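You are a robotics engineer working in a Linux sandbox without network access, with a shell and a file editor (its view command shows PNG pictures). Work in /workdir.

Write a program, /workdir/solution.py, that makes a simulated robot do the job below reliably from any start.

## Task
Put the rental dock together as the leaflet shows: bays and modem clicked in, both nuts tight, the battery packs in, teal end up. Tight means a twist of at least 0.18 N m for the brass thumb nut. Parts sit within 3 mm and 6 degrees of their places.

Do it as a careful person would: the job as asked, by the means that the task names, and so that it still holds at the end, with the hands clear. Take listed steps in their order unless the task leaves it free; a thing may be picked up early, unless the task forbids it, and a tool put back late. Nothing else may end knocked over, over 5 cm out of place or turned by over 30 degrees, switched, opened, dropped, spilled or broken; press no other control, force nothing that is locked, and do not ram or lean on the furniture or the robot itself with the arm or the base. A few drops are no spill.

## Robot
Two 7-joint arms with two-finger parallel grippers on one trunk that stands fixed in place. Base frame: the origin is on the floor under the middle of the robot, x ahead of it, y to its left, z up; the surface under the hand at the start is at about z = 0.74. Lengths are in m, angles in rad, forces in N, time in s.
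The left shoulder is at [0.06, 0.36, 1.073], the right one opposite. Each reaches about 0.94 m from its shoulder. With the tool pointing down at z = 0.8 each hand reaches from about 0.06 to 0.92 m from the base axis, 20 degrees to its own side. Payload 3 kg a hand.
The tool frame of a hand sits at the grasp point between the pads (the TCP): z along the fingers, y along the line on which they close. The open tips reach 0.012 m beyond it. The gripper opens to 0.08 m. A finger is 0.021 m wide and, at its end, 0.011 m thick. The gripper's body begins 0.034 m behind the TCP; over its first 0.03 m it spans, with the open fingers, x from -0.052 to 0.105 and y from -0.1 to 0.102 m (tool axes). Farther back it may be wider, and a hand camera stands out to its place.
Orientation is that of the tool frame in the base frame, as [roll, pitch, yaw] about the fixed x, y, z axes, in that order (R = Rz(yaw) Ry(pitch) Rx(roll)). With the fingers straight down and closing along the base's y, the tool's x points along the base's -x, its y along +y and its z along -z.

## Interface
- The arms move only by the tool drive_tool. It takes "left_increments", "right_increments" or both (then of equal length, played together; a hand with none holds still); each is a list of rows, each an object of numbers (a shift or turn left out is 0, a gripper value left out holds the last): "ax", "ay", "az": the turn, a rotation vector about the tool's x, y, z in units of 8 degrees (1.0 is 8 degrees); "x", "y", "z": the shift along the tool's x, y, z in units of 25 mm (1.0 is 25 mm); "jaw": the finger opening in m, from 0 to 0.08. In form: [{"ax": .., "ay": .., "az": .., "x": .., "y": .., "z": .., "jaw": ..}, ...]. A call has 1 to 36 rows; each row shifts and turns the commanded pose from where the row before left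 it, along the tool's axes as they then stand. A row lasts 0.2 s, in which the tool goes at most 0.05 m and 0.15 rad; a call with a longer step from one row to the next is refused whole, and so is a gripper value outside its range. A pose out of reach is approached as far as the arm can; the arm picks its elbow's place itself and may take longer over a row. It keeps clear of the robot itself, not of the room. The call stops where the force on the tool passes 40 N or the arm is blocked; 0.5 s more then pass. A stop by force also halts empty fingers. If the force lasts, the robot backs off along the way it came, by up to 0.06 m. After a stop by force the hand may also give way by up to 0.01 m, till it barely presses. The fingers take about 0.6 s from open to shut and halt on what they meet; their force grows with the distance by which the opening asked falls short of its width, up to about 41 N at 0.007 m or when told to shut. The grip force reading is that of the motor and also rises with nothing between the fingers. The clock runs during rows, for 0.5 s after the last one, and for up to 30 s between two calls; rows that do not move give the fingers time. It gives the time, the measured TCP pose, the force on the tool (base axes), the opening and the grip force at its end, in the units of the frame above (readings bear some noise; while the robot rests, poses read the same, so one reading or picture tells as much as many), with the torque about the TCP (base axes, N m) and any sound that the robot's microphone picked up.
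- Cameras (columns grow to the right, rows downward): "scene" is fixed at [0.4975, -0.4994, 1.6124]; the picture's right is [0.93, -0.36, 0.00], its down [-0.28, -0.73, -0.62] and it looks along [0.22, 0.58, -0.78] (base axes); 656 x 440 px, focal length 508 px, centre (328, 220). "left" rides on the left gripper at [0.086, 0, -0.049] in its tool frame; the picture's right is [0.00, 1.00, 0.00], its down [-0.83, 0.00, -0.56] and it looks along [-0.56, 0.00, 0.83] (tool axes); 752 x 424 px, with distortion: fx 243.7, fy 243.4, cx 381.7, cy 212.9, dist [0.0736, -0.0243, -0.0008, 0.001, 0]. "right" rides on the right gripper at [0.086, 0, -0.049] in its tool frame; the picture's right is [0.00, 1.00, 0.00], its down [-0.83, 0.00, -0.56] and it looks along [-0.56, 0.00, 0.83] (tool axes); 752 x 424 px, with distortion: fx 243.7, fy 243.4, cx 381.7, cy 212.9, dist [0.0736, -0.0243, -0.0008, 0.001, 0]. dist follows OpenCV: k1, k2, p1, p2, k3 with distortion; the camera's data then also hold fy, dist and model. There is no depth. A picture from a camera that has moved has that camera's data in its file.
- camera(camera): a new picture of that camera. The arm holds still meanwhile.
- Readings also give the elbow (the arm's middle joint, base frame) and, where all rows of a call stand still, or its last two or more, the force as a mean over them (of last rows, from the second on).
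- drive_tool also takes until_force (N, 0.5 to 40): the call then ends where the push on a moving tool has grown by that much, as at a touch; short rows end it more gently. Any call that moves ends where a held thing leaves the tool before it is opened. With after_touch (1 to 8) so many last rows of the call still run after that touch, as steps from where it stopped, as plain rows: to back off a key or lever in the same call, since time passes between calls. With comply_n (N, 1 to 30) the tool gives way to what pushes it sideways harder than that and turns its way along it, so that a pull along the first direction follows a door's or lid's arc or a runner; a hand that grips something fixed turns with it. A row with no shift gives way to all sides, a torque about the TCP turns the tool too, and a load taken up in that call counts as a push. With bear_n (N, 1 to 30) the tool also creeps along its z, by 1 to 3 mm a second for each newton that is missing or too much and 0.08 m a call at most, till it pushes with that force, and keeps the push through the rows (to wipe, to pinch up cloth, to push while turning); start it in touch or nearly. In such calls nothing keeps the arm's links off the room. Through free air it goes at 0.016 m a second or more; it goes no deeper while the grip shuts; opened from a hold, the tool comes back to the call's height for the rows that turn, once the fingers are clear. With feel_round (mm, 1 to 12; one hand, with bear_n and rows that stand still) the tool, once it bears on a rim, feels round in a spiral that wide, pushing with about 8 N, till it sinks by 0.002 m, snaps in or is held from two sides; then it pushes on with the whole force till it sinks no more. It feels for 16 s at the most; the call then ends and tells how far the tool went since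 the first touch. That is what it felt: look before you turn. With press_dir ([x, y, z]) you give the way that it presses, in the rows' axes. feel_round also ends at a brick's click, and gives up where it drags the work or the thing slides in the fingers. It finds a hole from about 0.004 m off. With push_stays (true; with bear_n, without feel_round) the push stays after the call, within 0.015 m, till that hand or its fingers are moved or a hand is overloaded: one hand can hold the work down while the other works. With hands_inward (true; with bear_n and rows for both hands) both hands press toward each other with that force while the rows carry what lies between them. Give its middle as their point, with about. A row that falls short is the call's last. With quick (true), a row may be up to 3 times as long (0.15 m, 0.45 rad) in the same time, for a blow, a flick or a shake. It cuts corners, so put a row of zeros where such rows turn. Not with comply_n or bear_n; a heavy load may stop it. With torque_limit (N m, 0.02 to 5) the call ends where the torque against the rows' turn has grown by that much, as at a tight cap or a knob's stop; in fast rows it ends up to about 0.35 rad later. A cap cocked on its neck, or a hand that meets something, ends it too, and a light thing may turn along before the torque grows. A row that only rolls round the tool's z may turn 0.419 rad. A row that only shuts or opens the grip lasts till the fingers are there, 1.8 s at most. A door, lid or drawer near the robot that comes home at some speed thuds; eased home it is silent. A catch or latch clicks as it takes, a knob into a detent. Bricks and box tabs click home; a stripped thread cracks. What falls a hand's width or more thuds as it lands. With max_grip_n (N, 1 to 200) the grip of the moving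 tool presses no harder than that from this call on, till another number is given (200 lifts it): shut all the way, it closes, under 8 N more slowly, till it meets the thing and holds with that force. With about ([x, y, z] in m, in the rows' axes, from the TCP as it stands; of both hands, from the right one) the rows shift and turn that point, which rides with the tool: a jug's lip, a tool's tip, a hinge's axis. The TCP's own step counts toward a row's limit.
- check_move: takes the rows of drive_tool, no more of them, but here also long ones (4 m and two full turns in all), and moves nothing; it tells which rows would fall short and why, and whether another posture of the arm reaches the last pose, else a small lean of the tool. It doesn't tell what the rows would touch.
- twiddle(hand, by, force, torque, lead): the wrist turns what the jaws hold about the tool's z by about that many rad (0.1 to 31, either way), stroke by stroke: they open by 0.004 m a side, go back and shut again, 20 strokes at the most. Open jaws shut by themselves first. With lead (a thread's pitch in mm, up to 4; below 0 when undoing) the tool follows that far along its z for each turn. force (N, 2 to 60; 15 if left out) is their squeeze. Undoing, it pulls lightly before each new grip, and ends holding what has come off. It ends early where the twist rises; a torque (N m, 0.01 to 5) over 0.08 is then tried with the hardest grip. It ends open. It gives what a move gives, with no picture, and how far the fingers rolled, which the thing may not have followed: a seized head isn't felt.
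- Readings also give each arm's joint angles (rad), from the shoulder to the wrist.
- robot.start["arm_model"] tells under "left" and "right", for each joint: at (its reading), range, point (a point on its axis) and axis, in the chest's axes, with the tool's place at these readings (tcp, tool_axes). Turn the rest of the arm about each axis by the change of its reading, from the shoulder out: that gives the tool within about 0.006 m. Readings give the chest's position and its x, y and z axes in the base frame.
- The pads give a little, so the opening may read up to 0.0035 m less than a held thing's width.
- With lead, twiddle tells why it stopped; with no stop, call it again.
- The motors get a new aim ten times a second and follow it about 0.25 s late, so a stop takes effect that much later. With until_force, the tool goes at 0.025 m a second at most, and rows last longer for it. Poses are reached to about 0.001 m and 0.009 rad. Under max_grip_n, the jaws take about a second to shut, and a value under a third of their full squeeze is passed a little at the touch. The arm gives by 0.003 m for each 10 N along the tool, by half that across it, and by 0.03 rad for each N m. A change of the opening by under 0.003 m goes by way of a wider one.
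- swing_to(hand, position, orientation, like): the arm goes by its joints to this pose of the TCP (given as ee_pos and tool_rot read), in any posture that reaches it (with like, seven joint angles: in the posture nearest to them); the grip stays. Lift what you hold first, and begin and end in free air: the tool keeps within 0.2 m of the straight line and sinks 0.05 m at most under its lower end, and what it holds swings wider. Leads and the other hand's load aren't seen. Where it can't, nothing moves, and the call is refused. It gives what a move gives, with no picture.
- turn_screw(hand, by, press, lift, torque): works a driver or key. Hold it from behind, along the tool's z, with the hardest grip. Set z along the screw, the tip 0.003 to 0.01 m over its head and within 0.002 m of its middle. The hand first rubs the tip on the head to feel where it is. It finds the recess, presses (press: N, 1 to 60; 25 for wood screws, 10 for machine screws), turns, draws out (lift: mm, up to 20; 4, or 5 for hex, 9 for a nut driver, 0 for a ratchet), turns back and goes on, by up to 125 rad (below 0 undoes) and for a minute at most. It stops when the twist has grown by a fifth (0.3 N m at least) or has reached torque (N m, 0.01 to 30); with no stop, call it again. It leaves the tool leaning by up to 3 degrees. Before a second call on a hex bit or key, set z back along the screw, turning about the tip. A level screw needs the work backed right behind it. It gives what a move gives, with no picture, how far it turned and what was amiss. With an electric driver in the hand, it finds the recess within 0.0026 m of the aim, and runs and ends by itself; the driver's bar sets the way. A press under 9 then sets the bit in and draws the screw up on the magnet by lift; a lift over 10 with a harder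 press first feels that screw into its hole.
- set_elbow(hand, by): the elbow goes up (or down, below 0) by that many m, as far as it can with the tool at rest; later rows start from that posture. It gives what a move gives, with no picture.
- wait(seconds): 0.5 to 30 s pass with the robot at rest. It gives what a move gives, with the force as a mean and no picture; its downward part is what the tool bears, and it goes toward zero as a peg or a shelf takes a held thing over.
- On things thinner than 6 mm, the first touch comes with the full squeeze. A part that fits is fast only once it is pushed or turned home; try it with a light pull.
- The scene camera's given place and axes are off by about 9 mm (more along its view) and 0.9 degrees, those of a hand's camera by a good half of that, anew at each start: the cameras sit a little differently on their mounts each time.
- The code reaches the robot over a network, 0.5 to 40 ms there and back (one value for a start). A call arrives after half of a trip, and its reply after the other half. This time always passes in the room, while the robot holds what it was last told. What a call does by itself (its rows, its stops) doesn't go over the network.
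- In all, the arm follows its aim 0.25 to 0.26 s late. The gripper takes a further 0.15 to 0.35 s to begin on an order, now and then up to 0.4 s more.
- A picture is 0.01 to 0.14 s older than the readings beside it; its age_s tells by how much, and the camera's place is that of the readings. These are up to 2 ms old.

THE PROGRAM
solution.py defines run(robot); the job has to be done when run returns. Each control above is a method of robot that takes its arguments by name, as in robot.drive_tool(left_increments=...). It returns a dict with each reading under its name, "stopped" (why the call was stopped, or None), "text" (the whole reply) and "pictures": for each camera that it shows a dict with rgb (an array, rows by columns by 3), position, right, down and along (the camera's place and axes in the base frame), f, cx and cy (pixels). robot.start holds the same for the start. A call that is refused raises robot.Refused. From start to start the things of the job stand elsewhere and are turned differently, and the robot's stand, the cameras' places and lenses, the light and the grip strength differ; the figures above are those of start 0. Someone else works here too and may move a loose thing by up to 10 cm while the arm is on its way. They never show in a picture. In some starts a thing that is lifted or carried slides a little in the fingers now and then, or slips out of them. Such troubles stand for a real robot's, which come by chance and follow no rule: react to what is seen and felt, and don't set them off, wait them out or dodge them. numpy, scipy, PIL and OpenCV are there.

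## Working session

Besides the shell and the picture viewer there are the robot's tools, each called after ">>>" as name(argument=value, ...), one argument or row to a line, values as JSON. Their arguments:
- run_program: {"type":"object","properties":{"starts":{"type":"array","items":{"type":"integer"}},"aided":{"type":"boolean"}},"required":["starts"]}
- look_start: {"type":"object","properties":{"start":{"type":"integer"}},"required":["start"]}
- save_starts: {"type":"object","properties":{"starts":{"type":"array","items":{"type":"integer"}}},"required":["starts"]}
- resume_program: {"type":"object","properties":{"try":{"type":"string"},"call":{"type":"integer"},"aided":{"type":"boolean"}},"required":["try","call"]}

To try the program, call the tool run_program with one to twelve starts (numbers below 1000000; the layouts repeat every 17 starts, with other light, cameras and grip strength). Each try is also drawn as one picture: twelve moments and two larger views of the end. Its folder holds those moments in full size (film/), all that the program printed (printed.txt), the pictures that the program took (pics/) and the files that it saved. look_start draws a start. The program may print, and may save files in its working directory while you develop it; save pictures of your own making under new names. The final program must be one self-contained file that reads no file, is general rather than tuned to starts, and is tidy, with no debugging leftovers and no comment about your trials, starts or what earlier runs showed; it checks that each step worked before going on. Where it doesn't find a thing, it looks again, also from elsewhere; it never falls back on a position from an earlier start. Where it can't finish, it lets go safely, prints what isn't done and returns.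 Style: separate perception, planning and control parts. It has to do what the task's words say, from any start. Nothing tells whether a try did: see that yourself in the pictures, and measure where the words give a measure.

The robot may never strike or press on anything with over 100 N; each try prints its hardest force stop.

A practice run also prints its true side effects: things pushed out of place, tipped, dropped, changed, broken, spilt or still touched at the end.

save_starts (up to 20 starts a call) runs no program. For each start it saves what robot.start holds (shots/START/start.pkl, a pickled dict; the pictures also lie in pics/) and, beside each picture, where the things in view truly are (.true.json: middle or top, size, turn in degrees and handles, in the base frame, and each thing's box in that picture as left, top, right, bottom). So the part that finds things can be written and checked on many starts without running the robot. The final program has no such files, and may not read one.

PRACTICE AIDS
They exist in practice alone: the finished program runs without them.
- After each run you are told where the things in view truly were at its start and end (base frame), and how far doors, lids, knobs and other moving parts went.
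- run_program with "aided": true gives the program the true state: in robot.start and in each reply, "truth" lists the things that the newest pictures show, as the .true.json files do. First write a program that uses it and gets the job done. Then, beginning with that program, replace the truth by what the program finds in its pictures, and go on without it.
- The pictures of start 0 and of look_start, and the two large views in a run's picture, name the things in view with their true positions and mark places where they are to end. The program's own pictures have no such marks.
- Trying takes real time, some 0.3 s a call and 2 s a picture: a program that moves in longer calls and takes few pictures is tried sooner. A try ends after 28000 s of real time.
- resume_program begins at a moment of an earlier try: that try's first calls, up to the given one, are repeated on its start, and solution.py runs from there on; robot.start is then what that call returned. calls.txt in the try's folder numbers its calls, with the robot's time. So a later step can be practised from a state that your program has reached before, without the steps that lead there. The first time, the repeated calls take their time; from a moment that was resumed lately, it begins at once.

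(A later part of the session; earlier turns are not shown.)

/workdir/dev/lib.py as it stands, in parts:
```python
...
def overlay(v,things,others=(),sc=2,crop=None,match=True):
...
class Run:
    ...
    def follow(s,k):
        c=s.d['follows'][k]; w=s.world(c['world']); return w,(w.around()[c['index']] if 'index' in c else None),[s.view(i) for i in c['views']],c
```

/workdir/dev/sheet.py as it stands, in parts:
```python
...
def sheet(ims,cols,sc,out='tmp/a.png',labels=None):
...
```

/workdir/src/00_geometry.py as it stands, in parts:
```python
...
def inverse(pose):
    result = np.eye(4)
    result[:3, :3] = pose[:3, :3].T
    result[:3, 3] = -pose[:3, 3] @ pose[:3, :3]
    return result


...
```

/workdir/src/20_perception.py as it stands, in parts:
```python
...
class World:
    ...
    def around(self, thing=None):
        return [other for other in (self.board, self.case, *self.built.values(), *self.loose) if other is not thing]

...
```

```bash
cd /workdir && cat dev/hook.py dev/lib.py dev/show.py summ.py dev/sheet.py; ls runs; ls runs/022_start9; ls runs/022_start9/pics | wc -l
```

```text
# ---------------- dev hook ----------------
import pickle as _pk, time as _tm, traceback as _tb, base64 as _b64
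_S=dict(calls=0,pics=0,truth=[],job=None,log=[],views={},follows=[],states=[],t0=_tm.time())
_SH={'case':CASE,'cover':COVER,'bay':BAY,'modem':MODEM,'nut':NUT,'sign':SIGN,'pack':PACK,'board':BOARD}
_NM={v:k for k,v in _SH.items()}
def _log(*a):
    j=_S['job']; _S['log'].append('%4d %5.0f '%(_S['calls'],j.link.readings['clock'] if j else 0)+' '.join(str(x) for x in a))
def _f(v,n=1): return '('+' '.join('%.*f'%(n,x) for x in v)+')'
def _err(t):
    nm={'modem':'plug'}.get(_NM[t.shape],_NM[t.shape]); c=[x for x in _S['truth'] if x['name'].endswith(nm)]
    if not c: return ''
    x=min(c,key=lambda x:np.linalg.norm(np.array(x['centre'])-t.middle))
    dy=0 if t.shape.round else np.degrees(wrap(heading(t.pose)-np.radians(x['yaw']+90),np.pi if t.shape.half_turn else 2*np.pi))
    return 'err%s y%.0f tilt%.1f/%s'%(_f((t.middle-x['centre'])*1e3),dy,np.degrees(tilt(t.pose)),x['tilt'])
class _Robot:
    def __init__(s,r): s.r=r; s.start=r.start; s.Refused=r.Refused
    def __getattr__(s,n):
        def f(**k):
            try: rep=getattr(s.r,n)(**k)
            except s.r.Refused as e: _log('REFUSED',n,e); raise
            _S['calls']+=1
            if n=='camera': _S['pics']+=1; _S['truth']=rep.get('truth',[])
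            elif n=='check_move':
                if 'every row is in' not in rep['text']: _log('check',rep['text'][:200])
            else:
                h='left' if 'left_increments' in k else 'right'; heard=[l for l in rep['text'].split('\n') if 'heard' in l]
                if rep['stopped'] or heard or 'until_force' in k: _log('  ',n[:5],h[0],{a:b for a,b in k.items() if 'incr' not in a},_f(rep[h+'_ee_pos'],4),'F',_f(rep[h+'_wrist_force']),'T%.2f'%rep[h+'_ft_torque'][2],'w',rep[h+'_width'],(rep['stopped'] or '')[:130].replace('stopped in ','').split(';')[0],*heard)
            return rep
        return f
def _wrap(cls,name,before=None,after=None):
    g=getattr(cls,name)
    def f(self,*a,**k):
        c=before(self,*a,**k) if before else None
        try: r=g(self,*a,**k)
        except Trouble as e:
            if not getattr(e,'seen',0): _log('TROUBLE in',name,e); e.seen=1
            raise
        if after: after(self,r,c,*a,**k)
        return r
    setattr(cls,name,f)
def _snap(w): return dict(board=w.board.pose,case=w.case.pose,loose=[(_NM[t.shape],t.pose) for t in w.loose],built={k:(_NM[t.shape],t.pose) for k,t in w.built.items()})
def _view(s,v,c,pic):
    v.id=len(_S['views']); v.tool=s.pose
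    _S['views'][v.id]=dict(side=s.side,pic=_S['pics'],data={k:x for k,x in pic.items() if k!='rgb'},tool=s.pose,opening=s.opening,gain=s.camera.gain,truth=_S['truth'])
_wrap(Arm,'view',after=_view)
def _fb(w,t,views,spread=RESTING,frame=None): return dict(world=_snap(w),index=w.around().index(t),views=[v.id for v in views],spread=spread,frame=frame,before=t.pose,calls=_S['calls'])
def _fa(w,r,c,t,views,spread=RESTING,frame=None):
    c.update(ok=r,after=t.pose); _S['follows'].append(c); g=[t,*w.built.values()] if t is w.case else [t]
    a=agreement(g,views,[o for o in w.around() if o not in g]); m=t.shape.middle
    _log('   follow#%d'%(len(_S['follows'])-1),_NM[t.shape],'held' if frame is not None else '','ok' if r else 'LOST','%.2f/%d'%(a[0]/max(a[1],1),a[1]),'d',_f((apply(t.pose,m)-apply(c['before'],m))*1e3),_f(np.degrees(rotation_between(c['before'],t.pose))),_err(t))
_wrap(World,'follow',_fb,_fa)
def _sa(w,r,c,views):
    _S['follows'].append(dict(stock=True,world=c[1],views=[v.id for v in views]))
    _log('stock#%d'%(len(_S['follows'])-1),len(views),'views %.0fs'%(_tm.time()-c[0]),'missing',[p.name for p in w.missing()])
    tr=_S['truth']; _S['truth']=[x for v in views for x in _S['views'][v.id]['truth']]
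    for t in [w.case]+w.loose:
        if t not in c[2]: _log('      ',_NM[t.shape],_f(t.middle,3),'%.2f'%share([t],views,w.around(t)),_err(t))
    _S['truth']=tr
_wrap(World,'take_stock',lambda w,v:(_tm.time(),_snap(w),list(w.loose)),_sa)
_wrap(World,'spot_case',lambda *a:_tm.time(),lambda w,r,c,v:_log('spot',r,r and _err(w.case),'%.0fs'%(_tm.time()-c)))
_wrap(World,'calibrate',None,lambda w,r,c,v,v2:_log('calib',r,_err(w.case),[round(share([w.case],[x for x in v if x.camera is a.camera],[]),2) for a in _S['job'].arms.values()]))
def _adv(j,step,*a):
    _S['states'].append(dict(calls=_S['calls'],step=step.name,world=_snap(j.world),mounts={h:(a.camera.mount,a.camera.gain) for h,a in j.arms.items()},done=[s.name for s in j.done])); _log('==',step.name,'state',len(_S['states'])-1,'real %.0f'%(_tm.time()-_S['t0']))
_wrap(Job,'advance',_adv)
def _ch(j,r,c,step):
    t,d=r; _log('plan',t.side,'direct' if d else 'RELAY to '+_f(t.goal[:3,3],3),'from',_f(t.thing.middle,3),'w%.0f o%.0f lean %.1f/%.1f yaw %.1f/%.1f'%(t.grasp.width*1e3,t.grasp.opening*1e3,lean(t.thing.pose@t.grasp.closing),lean(t.goal@t.grasp.holding),hand_yaw(t.side,t.thing.pose@t.grasp.closing),hand_yaw(t.side,t.goal@t.grasp.holding)),'cost %.2f %.0fs'%(t.grasp.cost,_tm.time()-c))
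_wrap(Job,'choose',lambda *a:_tm.time(),_ch)
_wrap(Job,'inspect',None,lambda j,r,c,*a:_log('   inspect',_f(np.array(r)*1e3)))
_wrap(Arm,'take',None,lambda a,r,c,*x:_log('   took',a.opening,a.reading('grasp_force')))
_wrap(Arm,'screw',lambda a,s,h:_log('   screw',a.side,len(s),'lean %.1f h %.1f'%(lean(s[0]),h*1e3)),lambda a,r,c,*x:_log('   twist',r))
_wrap(Job,'hunt',lambda j,place=None:_log('hunt',place))
for _n in ('pick','insert','set_down','tighten','free_hands','survey','leave'): _wrap(Job,_n)
_wrap(Job,'__init__',None,lambda j,r,c,robot:_S.update(job=j))
def _restore(w,s):
    w.board=Thing(BOARD,s['board']); w.case=Thing(CASE,s['case']); w.loose=[Thing(_SH[n],p) for n,p in s['loose']]; w.built={k:Thing(_SH[n],p) for k,(n,p) in s['built'].items()}
_run=run
_RESUME=None; _STOP=None
def run(robot):
    global STEPS
    if _RESUME:
        st=_pk.loads(_b64.b64decode(_RESUME)); STEPS=[s for s in STEPS if s.name not in st['done']]; _S['calls']=st['calls']
        def survey(j):
            _restore(j.world,st['world'])
            for h,a in j.arms.items(): a.camera.mount,a.camera.gain=st['mounts'][h]
        Job.survey=survey
    if _STOP: STEPS=STEPS[:[s.name for s in STEPS].index(_STOP)+1]
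    try: _run(_Robot(robot))
    except Exception: _log(_tb.format_exc()); raise
    finally:
        _log('end real %.0f'%(_tm.time()-_S['t0']))
        open('dev.txt','w').write('\n'.join(_S['log'])+'\n')
        _pk.dump(dict(views=_S['views'],follows=_S['follows'],states=_S['states'],mounts={h:a.camera.mount for h,a in _S['job'].arms.items()}),open('dev.pkl','wb'))
import glob,pickle,sys,time,os
for f in sorted(glob.glob('/workdir/src/[0-4]*.py')): exec(compile(open(f).read(),f,'exec'))
sys.path.insert(0,'/workdir/dev')
from sheet import sheet,STARTS,log
np.set_printoptions(suppress=True,linewidth=200,precision=2)
def toolpose(r,h):
    T=shift(r[h+'_ee_pos']); T[:3,:3]=Rotation.from_euler('xyz',r[h+'_tool_rot']).as_matrix(); return T
def mkview(e,cams):
    h=e[1]; v=View(e[2]['pictures'][h],cams[h],[Thing(finger_shape(e[3][h+'_width'],1.5),toolpose(e[3],h))]); v.hand=h; v.name=e[0]; v.truth=e[2].get('truth'); v.tool=toolpose(e[3],h); return v
def vec(T): return np.r_[T[:3,3]*1e3,np.degrees(Rotation.from_matrix(T[:3,:3]).as_rotvec())]
def overlay(v,things,others=(),sc=2,crop=None,match=True):
    im=cv2.resize((255*(np.clip(v.rgb,0,255)/255)**0.8).astype(np.uint8)[...,::-1],None,fx=sc,fy=sc,interpolation=cv2.INTER_CUBIC)
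    allp=[]
    for t in things:
        l=outline(t,v,[o for o in list(things)+list(others) if o is not t]); o,f=find_edges(v,l,2); allp+=list(l.pixels)
        for p,ok in zip(l.pixels,f&(abs(o)<1)): cv2.circle(im,tuple(int(x) for x in np.round(((p+0.5)*sc-0.5)*4)),5,(0,255,0) if ok else (0,0,255),-1,cv2.LINE_AA,2)
    if crop:
        if not allp: allp=[v.project(things[0].middle)]
        c=(np.min(allp,0)+np.max(allp,0))/2*sc; im=cv2.getRectSubPix(im,crop,(round(c[0])+.5,round(c[1])+.5))
    return im[::-1,::-1]
def tru(T,name): return [t for t in T if name in t['name']]
from scipy.spatial import cKDTree
def edge_points(shape,pose,eye):
    edges=shape.edges
    to_eye = unit(apply(inverse(pose), eye) - edges.point)
    corner = edges.first + edges.second
    a,b = dot(edges.first, to_eye) > 0, dot(edges.second, to_eye) > 0
    across = unit(np.cross(edges.along, to_eye)); across[dot(across, corner) < 0] *= -1
    return apply(pose, edges.point + edges.radius[:, None] * np.where((a&b)[:,None], unit(corner), across))
def measure(mk,P,groups,free,pspread=(1,1,1,1,1,1),vsig=None,iters=5,reach=2,sig=1.0,verbose=True):
    """groups: list of (thing, views, others). per-group pose, optional per-view pose, shared shape params"""
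    P=dict(P); P0=dict(P); keys=list(free); K=len(keys)
    for it in range(iters):
        S=mk(P); Sd=[mk({**P,k:P[k]+1e-4}) for k in keys]; sg=[1]*K
        for i,k in enumerate(keys):
            if len(Sd[i].edges.point)!=len(S.edges.point): Sd[i]=mk({**P,k:P[k]-1e-4}); sg[i]=-1
        H=np.eye(K)/sig**2; g=-np.array([P[k]-P0[k] for k in keys])/sig**2; back=[]; allr=[]
        for thing,views,others in groups:
            thing.shape=S; n=6+(6*len(views) if vsig is not None else 0); A=[];B=[];r=[]
            for j,v in enumerate(views):
                l=outline(thing,v,others); o,f=find_edges(v,l,reach)
                if not f.any(): continue
                pts,px,nn,o=l.points[f],l.pixels[f],l.normals[f],o[f]; eye=v.pose[:3,3]
                E=edge_points(S,thing.pose,eye); idx=cKDTree(E).query(pts)[1]
                G=np.stack([dot(v.project(pts+1e-5*a)-px,nn)/1e-5 for a in (X,Y,Z)],-1)
                A.append(np.stack([dot(G,edge_points(s,thing.pose,eye)[idx]-E[idx])/1e-4*q for s,q in zip(Sd,sg)],-1) if K else np.zeros((len(o),0)))
                b=np.zeros((len(o),n)); b[:,:3]=G*1e-3; b[:,3:6]=np.cross(pts-thing.middle,G)*np.pi/180
                if vsig is not None:
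                    R=v.pose[:3,:3]; b[:,6+6*j:9+6*j]=-G@R*1e-3; b[:,9+6*j:12+6*j]=-np.cross(pts-eye,G)@R*np.pi/180
                B.append(b); r.append(o)
            if not r: back.append(None); continue
            A=np.vstack(A);B=np.vstack(B);r=np.concatenate(r); w=1/(1+(r/(0.45*reach))**2)**2; allr.append(r)
            pri=np.r_[np.array(pspread,float)**-2,np.tile(np.array(vsig,float)**-2,len(views)) if vsig is not None else []]
            x0=np.r_[np.zeros(6),np.concatenate([getattr(v,'dev',np.zeros(6)) for v in views]) if vsig is not None else []]
            C=np.linalg.inv(B.T@(B*w[:,None])+np.diag(pri)); AB=A.T@(B*w[:,None]); gb=B.T@(w*r)-pri*x0
            H+=A.T@(A*w[:,None])-AB@C@AB.T; g+=A.T@(w*r)-AB@C@gb; back.append((C,AB,gb))
        d=np.linalg.solve(H,g) if K else np.zeros(0)
        for k,x in zip(keys,d): P[k]+=x
        sc=np.array([1e-3]*3+[np.pi/180]*3)
        for (thing,views,others),bk in zip(groups,back):
            if bk is None: continue
            C,AB,gb=bk; x=C@(gb-AB.T@d); m=shift(thing.middle)
            thing.pose=m@nudge(x[:6]*sc)@inverse(m)@thing.pose
            if vsig is not None:
                for j,v in enumerate(views):
                    v.dev=getattr(v,'dev',np.zeros(6))+x[6+6*j:12+6*j]; v.reported=v.reported@nudge(x[6+6*j:12+6*j]*sc)
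        r=np.concatenate(allr)
        if verbose: print(it,len(r),'median',np.median(abs(r)).round(3),'<1px',(abs(r)<1).mean().round(3))
    if verbose: print({k:round(float(P[k]),2) for k in keys})
    for g_ in groups: g_[0].shape=mk(P)
    return P
def dataset(starts=STARTS,run='020'):
    M=pickle.load(open('/workdir/tmp/mounts.pkl','rb')); D={}
    for s in starts:
        L=log(s,run); cams={h:Camera() for h in ('left','right')}
        for h in cams: cams[h].mount=M[s][h]
        V=[mkview(e,cams) for e in L[1:] if e[1]!='scene']
        T=L[0][2]['truth']; c=tru(T,'case')[0]['centre']
        D[s]=dict(V=V,cams=cams,T=T,true=shift([c[0],c[1],0.748]),L=L)
    return D
def bundle(mk,P,groups,free,pspread=(1,1,1,1,1,1),vsig=(.2,.2,.2,.03,.03,.03),isig=(3,3,3,3,.02),iters=5,reach=2,sig=1.0,verbose=True):
    """like measure but with per camera mount + intrinsics"""
    P=dict(P); P0=dict(P); keys=list(free); K=len(keys); sc=np.array([1e-3]*3+[np.pi/180]*3)
    for it in range(iters):
        S=mk(P); Sd=[mk({**P,k:P[k]+1e-4}) for k in keys]; sg=[1]*K
        for i,k in enumerate(keys):
            if len(Sd[i].edges.point)!=len(S.edges.point): Sd[i]=mk({**P,k:P[k]-1e-4}); sg[i]=-1
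        H=np.eye(K)/sig**2; g=-np.array([P[k]-P0[k] for k in keys])/sig**2; back=[]; allr=[]
        for thing,views,others in groups:
            cams=list(dict.fromkeys(v.camera for v in views))
            thing.shape=S; n=6+6*len(views)+11*len(cams); A=[];B=[];r=[]; c0=6+6*len(views)
            for j,v in enumerate(views):
                l=outline(thing,v,others); o,f=find_edges(v,l,reach)
                if not f.any(): continue
                pts,px,nn,o=l.points[f],l.pixels[f],l.normals[f],o[f]; eye=v.pose[:3,3]
                E=edge_points(S,thing.pose,eye); idx=cKDTree(E).query(pts)[1]
                G=np.stack([dot(v.project(pts+1e-5*a)-px,nn)/1e-5 for a in (X,Y,Z)],-1)
                A.append(np.stack([dot(G,edge_points(s,thing.pose,eye)[idx]-E[idx])/1e-4*q for s,q in zip(Sd,sg)],-1) if K else np.zeros((len(o),0)))
                b=np.zeros((len(o),n)); b[:,:3]=G*1e-3; b[:,3:6]=np.cross(pts-thing.middle,G)*np.pi/180
                R=v.pose[:3,:3]; b[:,6+6*j:9+6*j]=-G@R*1e-3; b[:,9+6*j:12+6*j]=-np.cross(pts-eye,G)@R*np.pi/180
                k=c0+11*cams.index(v.camera); b[:,k:k+6]=b[:,6+6*j:12+6*j]
                u=(px-v.centre)/v.focal
                b[:,k+6]=dot(u,nn); b[:,k+7]=u[:,1]*nn[:,1]*0.01; b[:,k+8:k+10]=nn; b[:,k+10]=dot(u,nn)*dot(u,u)*v.focal[0]
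                B.append(b); r.append(o)
            A=np.vstack(A);B=np.vstack(B);r=np.concatenate(r); w=1/(1+(r/(0.45*reach))**2)**2; allr.append(r)
            pri=np.r_[np.array(pspread,float)**-2,np.tile(np.array(vsig,float)**-2,len(views)),np.tile(np.r_[[10]*3,[1]*3,isig]**-2.,len(cams))]
            x0=np.r_[np.zeros(6),np.concatenate([getattr(v,'dev',np.zeros(6)) for v in views]),np.concatenate([np.r_[np.zeros(6),getattr(c,'dev',np.zeros(5))] for c in cams])]
            C=np.linalg.inv(B.T@(B*w[:,None])+np.diag(pri)); AB=A.T@(B*w[:,None]); gb=B.T@(w*r)-pri*x0
            H+=A.T@(A*w[:,None])-AB@C@AB.T; g+=A.T@(w*r)-AB@C@gb; back.append((C,AB,gb,cams,c0))
        d=np.linalg.solve(H,g) if K else np.zeros(0)
        for k,x in zip(keys,d): P[k]+=x
        for (thing,views,others),bk in zip(groups,back):
            C,AB,gb,cams,c0=bk; x=C@(gb-AB.T@d); m=shift(thing.middle)
            thing.pose=m@nudge(x[:6]*sc)@inverse(m)@thing.pose
            for j,v in enumerate(views):
                v.dev=getattr(v,'dev',np.zeros(6))+x[6+6*j:12+6*j]; v.reported=v.reported@nudge(x[6+6*j:12+6*j]*sc)
                y=x[c0+11*cams.index(v.camera):][6:11]; v.focal=v.focal+y[0]+[0,0.01*y[1]]; v.centre=v.centre+y[2:4]; v.distortion=v.distortion+[y[4],0,0,0,0]
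            for j,c in enumerate(cams):
                y=x[c0+11*j:][:11]; c.mount=c.mount@nudge(y[:6]*sc); c.dev=getattr(c,'dev',np.zeros(5))+y[6:]
        r=np.concatenate(allr)
        if verbose and it in(0,iters-1): print(it,len(r),'median',np.median(abs(r)).round(3),'<1px',(abs(r)<1).mean().round(3))
    if verbose: print({k:round(float(P[k]),2) for k in keys})
    for g_ in groups: g_[0].shape=mk(P)
    return P
def truth_things(d,S):
    out={}
    off=d.get('off',np.zeros(3))
    for t in d['T']:
        k=[k for k in ('case','cover','bay','plug','nut','sign','pack') if k in t['name']]
        if not k: continue
        k={'plug':'modem'}.get(k[0],k[0]); sh=S[k]
        c=np.array(t['centre'],float); 
        th=Thing(sh,shift([c[0],c[1],t['foot_top_z'][0]]+off)@turn(Z*np.radians(t['yaw']+90))); th.tilt=t['tilt']
        out.setdefault(k,[]).append(th)
    out['board']=[Thing(S['board'],d['true']@shift(off))]
    return out
def shapes(): return {k:globals()[k.upper()] for k in ('case','cover','bay','modem','nut','sign','pack','board')}
def scenes(D,S):
    for d in D.values():
        case=Thing(S['case'],d['true'].copy()); refine(case,d['V'],[],np.array([.002,.002,.002,1e-4,1e-4,.01]),(2,2))
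        d['off']=(case.pose-d['true'])[:3,3]*[1,1,0]; d['th']=truth_things(d,S); d['all']=sum(d['th'].values(),[])
def near(d,t,dist=0.33): return [v for v in d['V'] if np.linalg.norm(v.pose[:3,3]-t.middle)<dist and v.contains(v.project(t.middle),10)]
import json
NAMES={'case':CASE,'cover':COVER,'bay':BAY,'plug':MODEM,'nut':NUT,'sign':SIGN,'pack':PACK}
def true_world(s):
    th={}
    for c in ['scene','left','right']:
        for t in json.load(open(f'/workdir/shots/{s%17}/pics/000_{c}.true.json'))['things']: th[(t['name'],tuple(t['centre']))]=t
    w=World()
    for t in th.values():
        k=t['name'].split()[-1]
        if k not in NAMES: continue
        part=NAMES[k]; c=t['centre']; z=t['foot_top_z'][0]
        x=Thing(part,shift([c[0],c[1],z if part is not COVER else 0.758])@turn(Z*np.radians(t['yaw']+90)))
        if part is NUT and t['tilt']>10:
            x.pose=shift(c)@turn(Z*np.radians(t['yaw']+90))@turn(Y*np.radians(t['tilt']))@shift(-part.middle)
        if part is CASE: w.case=x; w.board=Thing(BOARD,x.pose)
        else: w.loose.append(x)
    return w
SH={'case':CASE,'cover':COVER,'bay':BAY,'modem':MODEM,'nut':NUT,'sign':SIGN,'pack':PACK,'board':BOARD}
class Run:
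    def __init__(s,name):
        s.dir=f'/workdir/runs/{name}'; s.d=pickle.load(open(s.dir+'/dev.pkl','rb'))
        s.files=[f for f in sorted(glob.glob(s.dir+'/pics/*.png'),key=lambda f:int(os.path.basename(f).split('_')[0])) if not os.path.basename(f).startswith('000')]
        s.cams={h:Camera() for h in SHOULDERS}
        for h in s.cams: s.cams[h].mount=s.d['mounts'][h]
    def view(s,i):
        e=s.d['views'][i]; f=s.files[e['pic']-1] if e['pic'] else f"{s.dir}/pics/000_{e['side']}.png"
        assert e['side'] in f,(f,e['side'])
        s.cams[e['side']].gain=e['gain']
        v=View(dict(e['data'],rgb=cv2.imread(f)[...,::-1]),s.cams[e['side']],[Thing(finger_shape(e['opening'],1.5),e['tool'])]); v.truth=e['truth']; v.tool=e['tool']; v.file=f; v.side=e['side']
        return v
    def world(s,x):
        w=World(); w.board=Thing(BOARD,x['board']); w.case=Thing(CASE,x['case']); w.loose=[Thing(SH[n],p) for n,p in x['loose']]; w.built={k:Thing(SH[n],p) for k,(n,p) in x['built'].items()}; return w
    def follow(s,k):
        c=s.d['follows'][k]; w=s.world(c['world']); return w,(w.around()[c['index']] if 'index' in c else None),[s.view(i) for i in c['views']],c
# show.py RUN k k k ... : overlays of follow results
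exec(open('dev/lib.py').read())
ims=[];lab=[]; sc=float(os.environ.get('SC',1.5)); W,H=map(int,os.environ.get('WH','520,440').split(','))
for a in sys.argv[1:]:
    if '_' in a: R=Run(a); continue
    w,t,V,c=R.follow(int(a))
    g=[t,*w.built.values()] if t is w.case else [t]
    ch=c['after']@inverse(t.pose)
    for x in g: x.pose=ch@x.pose
    ims.append(overlay(V[-1],g,[o for o in w.around() if o not in g],sc,(W,H))); lab.append(a)
sheet(ims,max(1,1600//W),1,labels=lab)
import json,glob,pickle,sys
for s in sorted(int(p.split('/')[1]) for p in glob.glob('shots/*')):
    th={}
    for c in ['scene','left','right']:
        for t in json.load(open(f'shots/{s}/pics/000_{c}.true.json'))['things']:
            th[(t['name'],tuple(t['centre']))]=t
    st=pickle.load(open(f'shots/{s}/start.pkl','rb'))
    print('start',s,st['left_ee_pos'],st['right_ee_pos'],st['chest position'] if 'chest position' in st else '')
    print('   ',' | '.join(f"{k[0].split()[-1]} {k[1][0]:.3f} {k[1][1]:.3f} {k[1][2]:.3f} {t['yaw']:.0f}" for k,t in sorted(th.items())))
import pickle,cv2,numpy as np,sys
def sheet(ims,cols,sc,out='tmp/a.png',labels=None):
    o=[]
    for i,im in enumerate(ims):
        im=cv2.resize(np.ascontiguousarray(im),None,fx=sc,fy=sc,interpolation=cv2.INTER_AREA if sc<1 else cv2.INTER_CUBIC)
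        if labels: cv2.putText(im,str(labels[i]),(5,15),0,0.5,(0,255,255),1)
        o.append(im)
    H=max(i.shape[0] for i in o);W=max(i.shape[1] for i in o)
    o=[cv2.copyMakeBorder(i,0,H-i.shape[0],0,W-i.shape[1],0) for i in o]
    while len(o)%cols: o.append(o[0]*0)
    cv2.imwrite(out,np.vstack([np.hstack(o[i:i+cols]) for i in range(0,len(o),cols)]))
STARTS=[0,2,4,5,8,11,18,20,23,26,27,29]
def log(s,run='020'): return pickle.load(open(f'runs/{run}_start{s}/log.pkl','rb'))
002_start1
003_start0
004_start0
005_start0
006_start0
007_start0
008_start0
009_start0
010_start0
011_start0
012_start0
013_start0
014_start0
015_start0
016_start0
017_start0
018_start0
018_start1
018_start10
018_start11
018_start2
018_start3
018_start4
018_start5
018_start6
018_start7
018_start8
018_start9
019_start3
020_start0
020_start11
020_start18
020_start2
020_start20
020_start23
020_start26
020_start27
020_start29
020_start4
020_start5
020_start8
021_start1
022_start9
calls.txt
dev.pkl
dev.txt
film
film.png
pics
printed.txt
solution.py
242
```

```bash
cd /workdir && head -c 14000 runs/022_start9/dev.txt; sed -n 1,10p runs/022_start9/calls.txt | cut -c1-200
```

```text
   7     7 spot True err(-2.4 -6.4 -5.0) y-0 tilt1.0/0 3s
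  88    93 calib True err(0.2 0.6 -0.0) y0 tilt0.1/0 [np.float64(0.76), np.float64(0.75)]
  88    93 stock#0 15 views 86s missing []
  88    93        case (0.650 -0.039 0.783) 0.74 err(0.2 0.6 -0.0) y0 tilt0.1/0
  88    93        cover (0.820 -0.039 0.771) 0.82 err(0.2 0.7 -0.3) y0 tilt0.0/0
  88    93        bay (0.859 0.207 0.773) 0.85 err(0.2 0.6 -0.1) y0 tilt0.0/0
  88    93        bay (0.542 -0.051 0.773) 0.86 err(-0.0 0.5 0.1) y0 tilt0.0/0
  88    93        bay (0.526 0.192 0.773) 0.83 err(-0.5 0.7 0.1) y1 tilt0.0/0
  88    93        nut (0.755 0.151 0.756) 0.79 err(0.1 0.7 0.1) y0 tilt0.0/0
  88    93        nut (0.692 0.267 0.756) 0.80 err(0.0 0.9 0.3) y0 tilt0.0/0
  88    93        modem (0.575 0.304 0.764) 0.77 err(-0.7 0.6 0.5) y1 tilt0.0/0
  88    93 == bay 1 state 0 real 150
  89    93 plan right direct from (0.542 -0.051 0.773) w23 o31 lean 0.0/0.0 yaw 1.0/0.0 cost 0.00 10s
  93   129    follow#1 bay  ok 0.89/220 d (0.3 -0.2 0.0) (0.0 -0.0 -0.0) err(0.3 0.3 0.1) y0 tilt0.0/0
  97   133    follow#2 bay  ok 0.73/449 d (0.2 -0.1 -0.0) (0.0 -0.0 -0.2) err(0.4 0.2 0.1) y-0 tilt0.0/0
  99   135    drive r {'until_force': 4} (0.5426 -0.0526 0.7985) F (0.6 -0.6 1.1) T0.01 w 0.0318 
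 101   139    took 0.0223 22.4
 104   141    follow#3 bay held ok 0.52/186 d (0.4 0.6 -0.8) (-0.2 -0.5 -0.7) err(-0.1 0.6 0.2) y0 tilt0.7/0
 107   146    follow#4 bay held ok 0.44/158 d (0.3 0.1 -0.2) (0.0 0.1 0.1) err(0.4 0.6 -0.7) y0 tilt0.3/1
 107   146    follow#5 case  ok 0.63/686 d (0.4 -0.3 -0.4) (0.0 -0.0 0.0) err(0.6 0.4 -0.4) y0 tilt0.1/0
 113   152    follow#6 bay held ok 0.44/157 d (-0.3 -0.0 0.3) (0.1 0.0 0.1) err(0.7 0.4 0.2) y0 tilt0.3/1
 113   152    follow#7 case  ok 0.55/567 d (0.1 0.1 0.0) (-0.0 -0.0 -0.0) err(0.7 0.4 -0.4) y0 tilt0.0/0
 118   156    drive r {'until_force': 4} (0.6352 0.0055 0.8181) F (1.4 -0.1 0.0) T-0.02 w 0.0223 row 10 (right hand): the force on the tool changed by as much as was asked
 121   161    follow#8 bay held ok 0.47/156 d (0.2 -0.1 -0.2) (0.1 0.0 0.1) err(0.7 0.6 -0.4) y0 tilt0.3/1
 121   161    follow#9 case  ok 0.58/564 d (-0.0 0.1 -0.1) (-0.0 -0.0 -0.0) err(0.7 0.5 -0.4) y0 tilt0.0/0
 126   165    drive r {'until_force': 4} (0.6346 0.0058 0.8172) F (0.1 0.3 -3.8) T-0.02 w 0.0223 row 10 (right hand): the force on the tool changed by as much as was asked
 127   167    drive r {'until_force': 25} (0.6346 0.0060 0.8108) F (-3.6 -4.1 10.5) T-0.01 w 0.0223  heard: snap
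 132   176    follow#10 case  ok 0.63/873 d (-0.3 0.2 0.1) (0.0 -0.0 -0.0) err(0.4 0.7 -0.4) y0 tilt0.1/0
 132   176    follow#11 bay  ok 0.68/184 d (-2.1 0.1 2.2) (-1.1 1.2 0.2) err(-1.9 0.2 2.1) y0 tilt1.6/1
 132   176    inspect (2.2 2.5)
 132   176 == bay 2 state 1 real 209
 133   176 plan right direct from (0.526 0.192 0.773) w23 o31 lean 0.0/0.0 yaw 1.7/0.0 cost 0.00 1s
 137   184    follow#12 bay  ok 0.77/220 d (0.9 -0.4 0.0) (-0.0 -0.0 0.4) err(0.4 0.3 0.1) y1 tilt0.0/0
 142   188    follow#13 bay  ok 0.61/449 d (0.1 -0.1 0.0) (-0.0 -0.0 -0.1) err(0.5 0.2 0.1) y1 tilt0.1/0
 145   191    drive r {'until_force': 4} (0.5274 0.1912 0.7973) F (-1.1 0.6 -0.9) T0.00 w 0.0318 
 147   195    took 0.0223 22.5
 150   198    follow#14 bay held ok 0.50/174 d (-0.0 0.0 1.0) (-0.3 -0.6 -0.2) err(0.0 -0.3 0.2) y-0 tilt0.8/1
 153   204    follow#15 bay held ok 0.44/160 d (0.1 -0.0 -0.8) (-0.1 0.1 0.3) err(0.6 0.6 -0.3) y-0 tilt0.3/1
 153   204    follow#16 case  ok 0.53/741 d (-0.1 -0.8 -0.4) (0.1 -0.0 0.2) err(0.4 -0.1 -0.8) y0 tilt0.2/0
 158   209    follow#17 bay held ok 0.42/154 d (-0.1 -0.1 0.4) (-0.1 0.1 -0.1) err(0.6 -0.3 -0.0) y0 tilt0.2/1
 158   209    follow#18 case  ok 0.46/647 d (0.1 -0.1 0.2) (0.0 -0.0 0.0) err(0.5 -0.2 -0.5) y0 tilt0.2/0
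 159   209    drive r {'until_force': 4} (0.6353 -0.0397 0.8176) F (1.0 2.1 0.0) T0.00 w 0.0223 row 9 (right hand): the force on the tool changed by as much as was asked
 163   216    follow#19 bay held ok 0.44/153 d (0.1 -0.1 -0.1) (-0.1 -0.1 0.0) err(-0.2 -0.0 -0.1) y-0 tilt0.2/1
 163   216    follow#20 case  ok 0.49/651 d (-0.1 -0.1 0.1) (0.0 -0.0 0.0) err(0.3 -0.3 -0.4) y0 tilt0.3/0
 168   220    drive r {'until_force': 4} (0.6357 -0.0405 0.8172) F (-0.5 0.1 -0.2) T0.03 w 0.0223 row 9 (right hand): the force on the tool changed by as much as was asked
 175   228    follow#21 bay held ok 0.45/157 d (0.1 0.3 -0.5) (0.1 -0.0 0.0) err(0.0 -0.2 -0.2) y0 tilt0.4/1
 175   228    follow#22 case  ok 0.46/668 d (0.1 -0.4 -0.3) (0.1 -0.0 0.0) err(0.5 -0.7 -0.7) y0 tilt0.4/0
 180   232    drive r {'until_force': 4} (0.6360 -0.0403 0.8191) F (-1.5 0.2 -0.4) T-0.03 w 0.0223 row 6 (right hand): the force on the tool changed by as much as was asked
 187   238    follow#23 bay held ok 0.48/158 d (-0.2 0.0 -0.1) (-0.1 -0.0 0.1) err(0.3 0.5 -0.5) y0 tilt0.2/1
 187   238    follow#24 case  ok 0.46/663 d (-0.1 -0.2 0.2) (0.0 -0.0 0.1) err(0.4 -0.9 -0.5) y0 tilt0.4/0
 192   243    drive r {'until_force': 4} (0.6356 -0.0404 0.8193) F (1.7 1.0 -0.2) T0.00 w 0.0223 row 8 (right hand): the force on the tool changed by as much as was asked
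 197   249    follow#25 bay held ok 0.47/158 d (0.0 -0.1 0.1) (-0.0 0.0 0.2) err(0.6 0.4 -0.6) y0 tilt0.4/1
 197   249    follow#26 case  ok 0.47/650 d (0.1 -0.2 -0.0) (0.0 -0.0 -0.0) err(0.5 -1.1 -0.5) y0 tilt0.5/0
 202   253    drive r {'until_force': 4} (0.6355 -0.0402 0.8193) F (-0.4 -0.9 -0.2) T0.03 w 0.0223 row 6 (right hand): the force on the tool changed by as much as was asked
 209   260    follow#27 bay held ok 0.47/156 d (0.2 -0.0 -0.2) (-0.2 -0.0 -0.1) err(-0.1 0.6 -0.5) y0 tilt0.3/1
 209   260    follow#28 case  ok 0.46/664 d (0.0 -0.1 -0.0) (0.0 -0.0 -0.0) err(0.5 -1.2 -0.6) y0 tilt0.5/0
 214   264    drive r {'until_force': 4} (0.6354 -0.0413 0.8177) F (-0.7 1.8 -1.1) T0.00 w 0.0224 row 9 (right hand): the force on the tool changed by as much as was asked
 218   269    follow#29 bay held ok 0.44/158 d (-0.2 0.1 -0.2) (0.1 -0.1 0.1) err(0.1 0.2 -0.6) y0 tilt0.2/1
 218   269    follow#30 case  ok 0.46/667 d (0.1 -0.5 0.0) (0.0 -0.0 0.0) err(0.5 -0.7 -0.5) y0 tilt0.5/0
 223   273    drive r {'until_force': 4} (0.6383 -0.0425 0.8218) F (-0.5 0.5 -0.7) T-0.03 w 0.0224 row 5 (right hand): the force on the tool changed by as much as was asked
 228   278    follow#31 bay held ok 0.51/158 d (-0.1 -0.1 0.3) (-0.1 0.1 0.1) err(-0.2 -0.3 -0.5) y0 tilt0.4/1
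 228   278    follow#32 case  ok 0.48/642 d (-0.1 -0.1 0.1) (0.0 -0.0 0.0) err(0.5 -0.7 -0.4) y0 tilt0.5/0
 233   282    drive r {'until_force': 4} (0.6350 -0.0412 0.8181) F (0.2 1.8 -1.4) T0.01 w 0.0224 row 7 (right hand): the force on the tool changed by as much as was asked
 238   288    follow#33 bay held ok 0.48/167 d (0.2 0.1 -0.1) (0.0 -0.0 0.0) err(0.6 -0.1 0.0) y0 tilt0.3/1
 238   288    follow#34 case  ok 0.48/666 d (-0.0 0.1 -0.1) (0.0 -0.0 -0.0) err(0.5 -0.6 -0.5) y0 tilt0.5/0
 243   292    drive r {'until_force': 4} (0.6356 -0.0409 0.8198) F (-1.2 -1.3 1.2) T0.01 w 0.0224 row 5 (right hand): the force on the tool changed by as much as was asked
 250   298    follow#35 bay held ok 0.51/161 d (0.0 0.0 0.2) (-0.0 -0.0 -0.1) err(0.4 0.3 0.3) y1 tilt0.3/1
 250   298    follow#36 case  ok 0.49/657 d (0.3 0.1 0.0) (0.0 -0.0 -0.0) err(0.7 -0.5 -0.5) y0 tilt0.6/0
 255   302    drive r {'until_force': 4} (0.6355 -0.0424 0.8198) F (-0.3 2.4 0.7) T0.00 w 0.0224 row 7 (right hand): the force on the tool changed by as much as was asked
 256   305 TROUBLE in insert the bay 2 does not go in
 259   311    follow#37 bay held ok 0.60/185 d (0.1 1.8 -1.0) (-0.4 -1.1 0.0) err(0.5 1.9 -1.2) y1 tilt1.4/1
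 262   313    drive r {'until_force': 3} (0.6094 0.1789 0.8043) F (0.3 -0.5 0.0) T0.01 w 0.0224 
 263   316    drive r {'until_force': 2} (0.6109 0.1800 0.7990) F (0.3 -1.2 0.1) T-0.02 w 0.0224 row 11 (right hand): the force on the tool changed by as much as was asked
 268   326 hunt None
 300   363    follow#38 case  ok 0.68/4319 d (-0.4 0.8 0.1) (-0.1 0.1 -0.0) err(0.3 0.2 -0.3) y0 tilt0.4/0
 300   363 stock#39 7 views 1s missing []
 300   363        case (0.650 -0.041 0.783) 0.72 err(0.3 0.2 -0.3) y0 tilt0.4/0
 300   363 == bay 2 state 2 real 393
 301   363 plan left direct from (0.610 0.182 0.773) w23 o31 lean 0.0/0.0 yaw -1.6/-3.1 cost 0.00 2s
 305   372    follow#40 bay  ok 0.75/210 d (-1.2 -0.6 -0.0) (-0.0 0.0 -0.8) err(0.0 -0.1 0.0) y-1 tilt0.4/0
 311   378    follow#41 bay  ok 0.69/436 d (0.1 -0.2 0.3) (-0.0 0.0 0.7) err(0.1 -0.3 0.3) y-0 tilt0.4/0
 313   380    drive l {'until_force': 4} (0.6082 0.1804 0.7993) F (-1.0 0.6 0.5) T0.01 w 0.0317 
 315   384    took 0.0223 22.1
 318   386    follow#42 bay held ok 0.63/186 d (0.1 -0.1 -1.8) (-1.1 0.8 0.1) err(-0.3 0.3 0.5) y0 tilt0.8/0
 322   393    follow#43 bay held LOST 0.23/173 d (0.0 0.0 0.0) (0.0 0.0 0.0) err(0.2 -0.2 6.7) y0 tilt0.1/1
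 322   393 TROUBLE in insert the bay is not seen where it should be in the hand
 325   400    follow#44 bay held ok 0.60/192 d (-0.1 0.4 -5.4) (0.2 0.0 0.3) err(-0.3 0.3 0.7) y0 tilt0.4/1
 330   403    drive l {'until_force': 3} (0.6101 0.1804 0.8097) F (0.0 0.2 -0.4) T0.00 w 0.0223 
 331   406    drive l {'until_force': 2} (0.6104 0.1800 0.8062) F (0.0 -0.2 0.1) T0.01 w 0.0223 row 8 (left hand): the force on the tool changed by as much as was asked
 336   415 hunt [ 0.63724305 -0.04015037  0.82166215]
 351   435    follow#45 case  ok 0.66/2972 d (0.2 -0.1 -0.1) (-0.0 0.1 -0.0) err(0.5 0.1 -0.4) y0 tilt0.4/0
 351   435 stock#46 3 views 1s missing []
 351   435        case (0.651 -0.041 0.783) 0.74 err(0.5 0.1 -0.4) y0 tilt0.4/0
 351   435 == bay 2 state 3 real 445
 352   435 plan right direct from (0.610 0.181 0.774) w23 o31 lean 0.0/0.0 yaw 1.6/3.1 cost 0.00 1s
 356   443    follow#47 bay  ok 0.74/213 d (-0.9 -0.5 0.0) (0.0 -0.0 0.7) err(0.1 0.1 1.0) y1 tilt0.1/0
 362   448    follow#48 bay  ok 0.66/438 d (0.4 0.0 -0.2) (0.0 -0.0 -0.7) err(0.6 0.1 0.8) y0 tilt0.1/0
 364   450    drive r {'until_force': 4} (0.6108 0.1794 0.7984) F (0.4 0.1 -0.6) T0.03 w 0.0312 
 366   454    took 0.0226 23.1
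 369   457    follow#49 bay held ok 0.63/184 d (-0.1 3.9 -1.8) (0.0 -2.1 0.2) err(0.7 2.6 -1.8) y0 tilt2.0/2
 374   465    follow#50 bay held ok 0.41/179 d (-0.6 -0.2 -0.8) (0.1 -0.8 -0.1) err(-3.8 0.7 -2.1) y0 tilt0.9/3
 374   465    follow#51 case  ok 0.47/840 d (-0.0 -0.2 0.1) (0.0 0.0 -0.1) err(0.5 -0.0 -0.3) y0 tilt0.4/0
 379   469    follow#52 bay held ok 0.44/162 d (-0.2 0.0 -0.1) (0.0 -0.0 -0.1) err(-3.6 0.1 -2.5) y0 tilt0.1/3
 379   469    follow#53 case  ok 0.47/774 d (-0.1 0.0 0.1) (-0.0 0.0 -0.0) err(0.5 -0.0 -0.2) y0 tilt0.3/0
 380   469    drive r {'until_force': 4} (0.6398 -0.0410 0.8211) F (0.4 0.0 1.0) T0.01 w 0.0226 row 10 (right hand): the force on the tool changed by as much as was asked
 385   476    follow#54 bay held ok 0.47/161 d (0.3 -0.2 0.0) (0.0 0.1 -0.1) err(-3.2 0.3 -2.7) y0 tilt0.1/3
 385   476    follow#55 case  ok 0.47/779 d (0.1 -0.0 0.0) (-0.0 0.0 0.0) err(0.6 -0.1 -0.1) y0 tilt0.3/0
 390   481    drive r {'until_force': 4} (0.6388 -0.0393 0.8209) F (0.2 -0.3 0.6) T0.02 w 0.0225 row 9 (right hand): the force on the tool changed by as much as was asked
 398   489    follow#56 bay held ok 0.47/163 d (-0.0 0.2 -0.0) (-0.0 0.0 0.1) err(-3.3 -0.0 -2.8) y0 tilt0.1/3
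 398   489    follow#57 case  ok 0.47/773 d (-0.0 -0.0 -0.0) (-0.0 0.0 -0.0) err(0.6 -0.1 -0.1) y0 tilt0.3/0
 403   493    drive r {'until_force': 4} (0.6388 -0.0398 0.8208) F (0.6 0.1 0.6) T-0.01 w 0.0225 row 9 (right hand): the force on the tool changed by as much as was asked
 411   501    follow#58 bay held ok 0.48/161 d (0.5 0.1 0.4) (-0.0 0.2 0.0) err(-3.4 -0.3 -2.0) y-0 tilt0.3/3
 411   501    follow#59 case  ok 0.52/779 d (0.2 0.2 0.1) (-0.0 0.0 -0.0) err(0.7 0.1 -0.1) y0 tilt0.2/0
 416   506    drive r {'until_force': 4} (0.6369 -0.0412 0.8204) F (-1.2 -0.3 0.6) T0.02 w 0.0225 row 9 (right hand): the force on the tool changed by as much as was asked
 422   513    follow#60 bay held ok 0.46/159 d (-0.1 -0.0 -0.4) (-0.0 -0.0 -0.0) err(-3.1 -0.2 -2.1) y0 tilt0.2/3
 422   513    follow#61 case  ok 0.48/775 d (-0.1 0.1 -0.0) (-0.0 0.0 0.0) err(0.6 0.3 -0.1) y0 tilt0.2/0
 427   517    drive r {'until_force': 4} (0.6393 -0.0392 0.8209) F (-0.1 0.2 0.8) T0.01 w 0.0225 row 8 (right hand): the force on the tool changed by as much as was asked
 433   524    follow#62 bay held ok 0.46/160 d (-0.0 -0.1 0.0) (0.0 0.1 0.1) err(-3.2 0.5 -2.8) y0 tilt0.2/3
 433   524    follow#63 case  ok 0.49/780 d (0.1 0.1 -0.0) (-0.0 0.0 0.0) err(0.7 0.3 -0.1) y0 tilt0.2/0
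 438   528    drive r {'until_force': 4} (0.6392 -0.0411 0.8207) F (0.5 -0.7 -0.1) T-0.02 w 0.0222 row 9 (right hand): the force on the tool changed by as much as was asked
 442   533    follow#64 bay held ok 0.47/158 d (-0.1 -0.2 0.0) (0.1 -0.0 0.0) err(-2.8 -0.1 -2.7) y0 tilt0.3/3
 442   533    follow#65 case  ok 0.51/770 d (0.2 -0.1 0.0) (-0.0 0.1 -0.1) err(0.9 0.2 -0.1) y0 tilt0.2/0
 447   538    drive r {'until_force': 4} (0.6411 -0.0409 0.8209) F (-0.8 0.8 -0.1) T0.01 w 0.0222 row 11 (right hand): the force on the tool changed by as much as was asked
 453   544    follow#66 bay held ok 0.49/156 d (0.0 0.1 0.3) (0.0 -0.0 0.2) err(-3.0 -0.6 -2.5) y0 tilt0.2/3
 453   544    follow#67 case  ok 0.54/781 d (0.0 0.1 0.2) (-0.0 0.1 0.0) err(0.9 0.3 0.2) y0 tilt0.2/0
 454   544    drive r {'until_force': 4} (0.6389 -0.0392 0.8208) F (0.1 -1.1 0.1) T0.01 w 0.0222 row 9 (right hand): the force on the tool changed by as much as was asked
 460   553    follow#68 bay held ok 0.46/158 d (-0.2 -0.1 -0.1) (0.0 0.1 -0.0) err(-3.5 -0.3 -2.7) y-0 tilt0.4/3
 460   553    follow#69 case  ok 0.50/780 d (-0.0 0.0 -0.1) (-0.0 0.0 -0.0) err(0.8 0.3 0.0) y0 tilt0.2/0
 465   557    drive r {'until_force': 4} (0.6397 -0.0394 0.8209) F (-0.4 -0.1 1.3) T0.06 w 0.0222 row 8 (right hand): the force on the tool changed by as much as was asked
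 469   562    follow#70 bay held ok 0.45/164 d (-0.1 -0.1 -0.1) (0.0 -0.1 -0.0) err(-3.0 -0.7 -2.1) y0 tilt0.0/3
 469   562    follow#71 case  ok 0.48/783 d1 2.4 s drive_tool
2 3.1 s drive_tool
3 3.2 s check_move
4 5.1 s drive_tool
5 6.1 s wait
6 7.2 s wait
7 7.2 s camera
8 10.8 s drive_tool
9 10.9 s check_move
10 13.2 s drive_tool
```

View /workdir/start0/pics/000_scene.png

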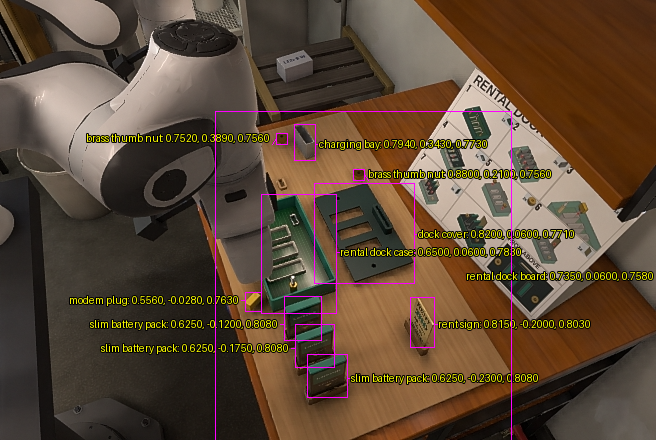

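```bash
cd /workdir && export OMP_NUM_THREADS=1 && cat > dev/raw.py <<'EOF'
# raw.py RUN k [k..] : raw crops + overlays for follow k
exec(open('dev/lib.py').read())
ims=[];lab=[]; sc=float(os.environ.get('SC',3)); W,H=map(int,os.environ.get('WH','780,620').split(','))
for a in sys.argv[1:]:
    if '_' in a: R=Run(a); continue
    w,t,V,c=R.follow(int(a))
    g=[t,*w.built.values()] if t is w.case else [t]
    ch=c['after']@inverse(t.pose)
    for x in g: x.pose=ch@x.pose
    ims.append(overlay(V[-1],g,[o for o in w.around() if o not in g],sc,(W,H))); lab.append(a)
sheet(ims,max(1,1600//W),1,labels=lab)
EOF
python dev/raw.py 022_start9 4 2
```

```text
(no output)
```

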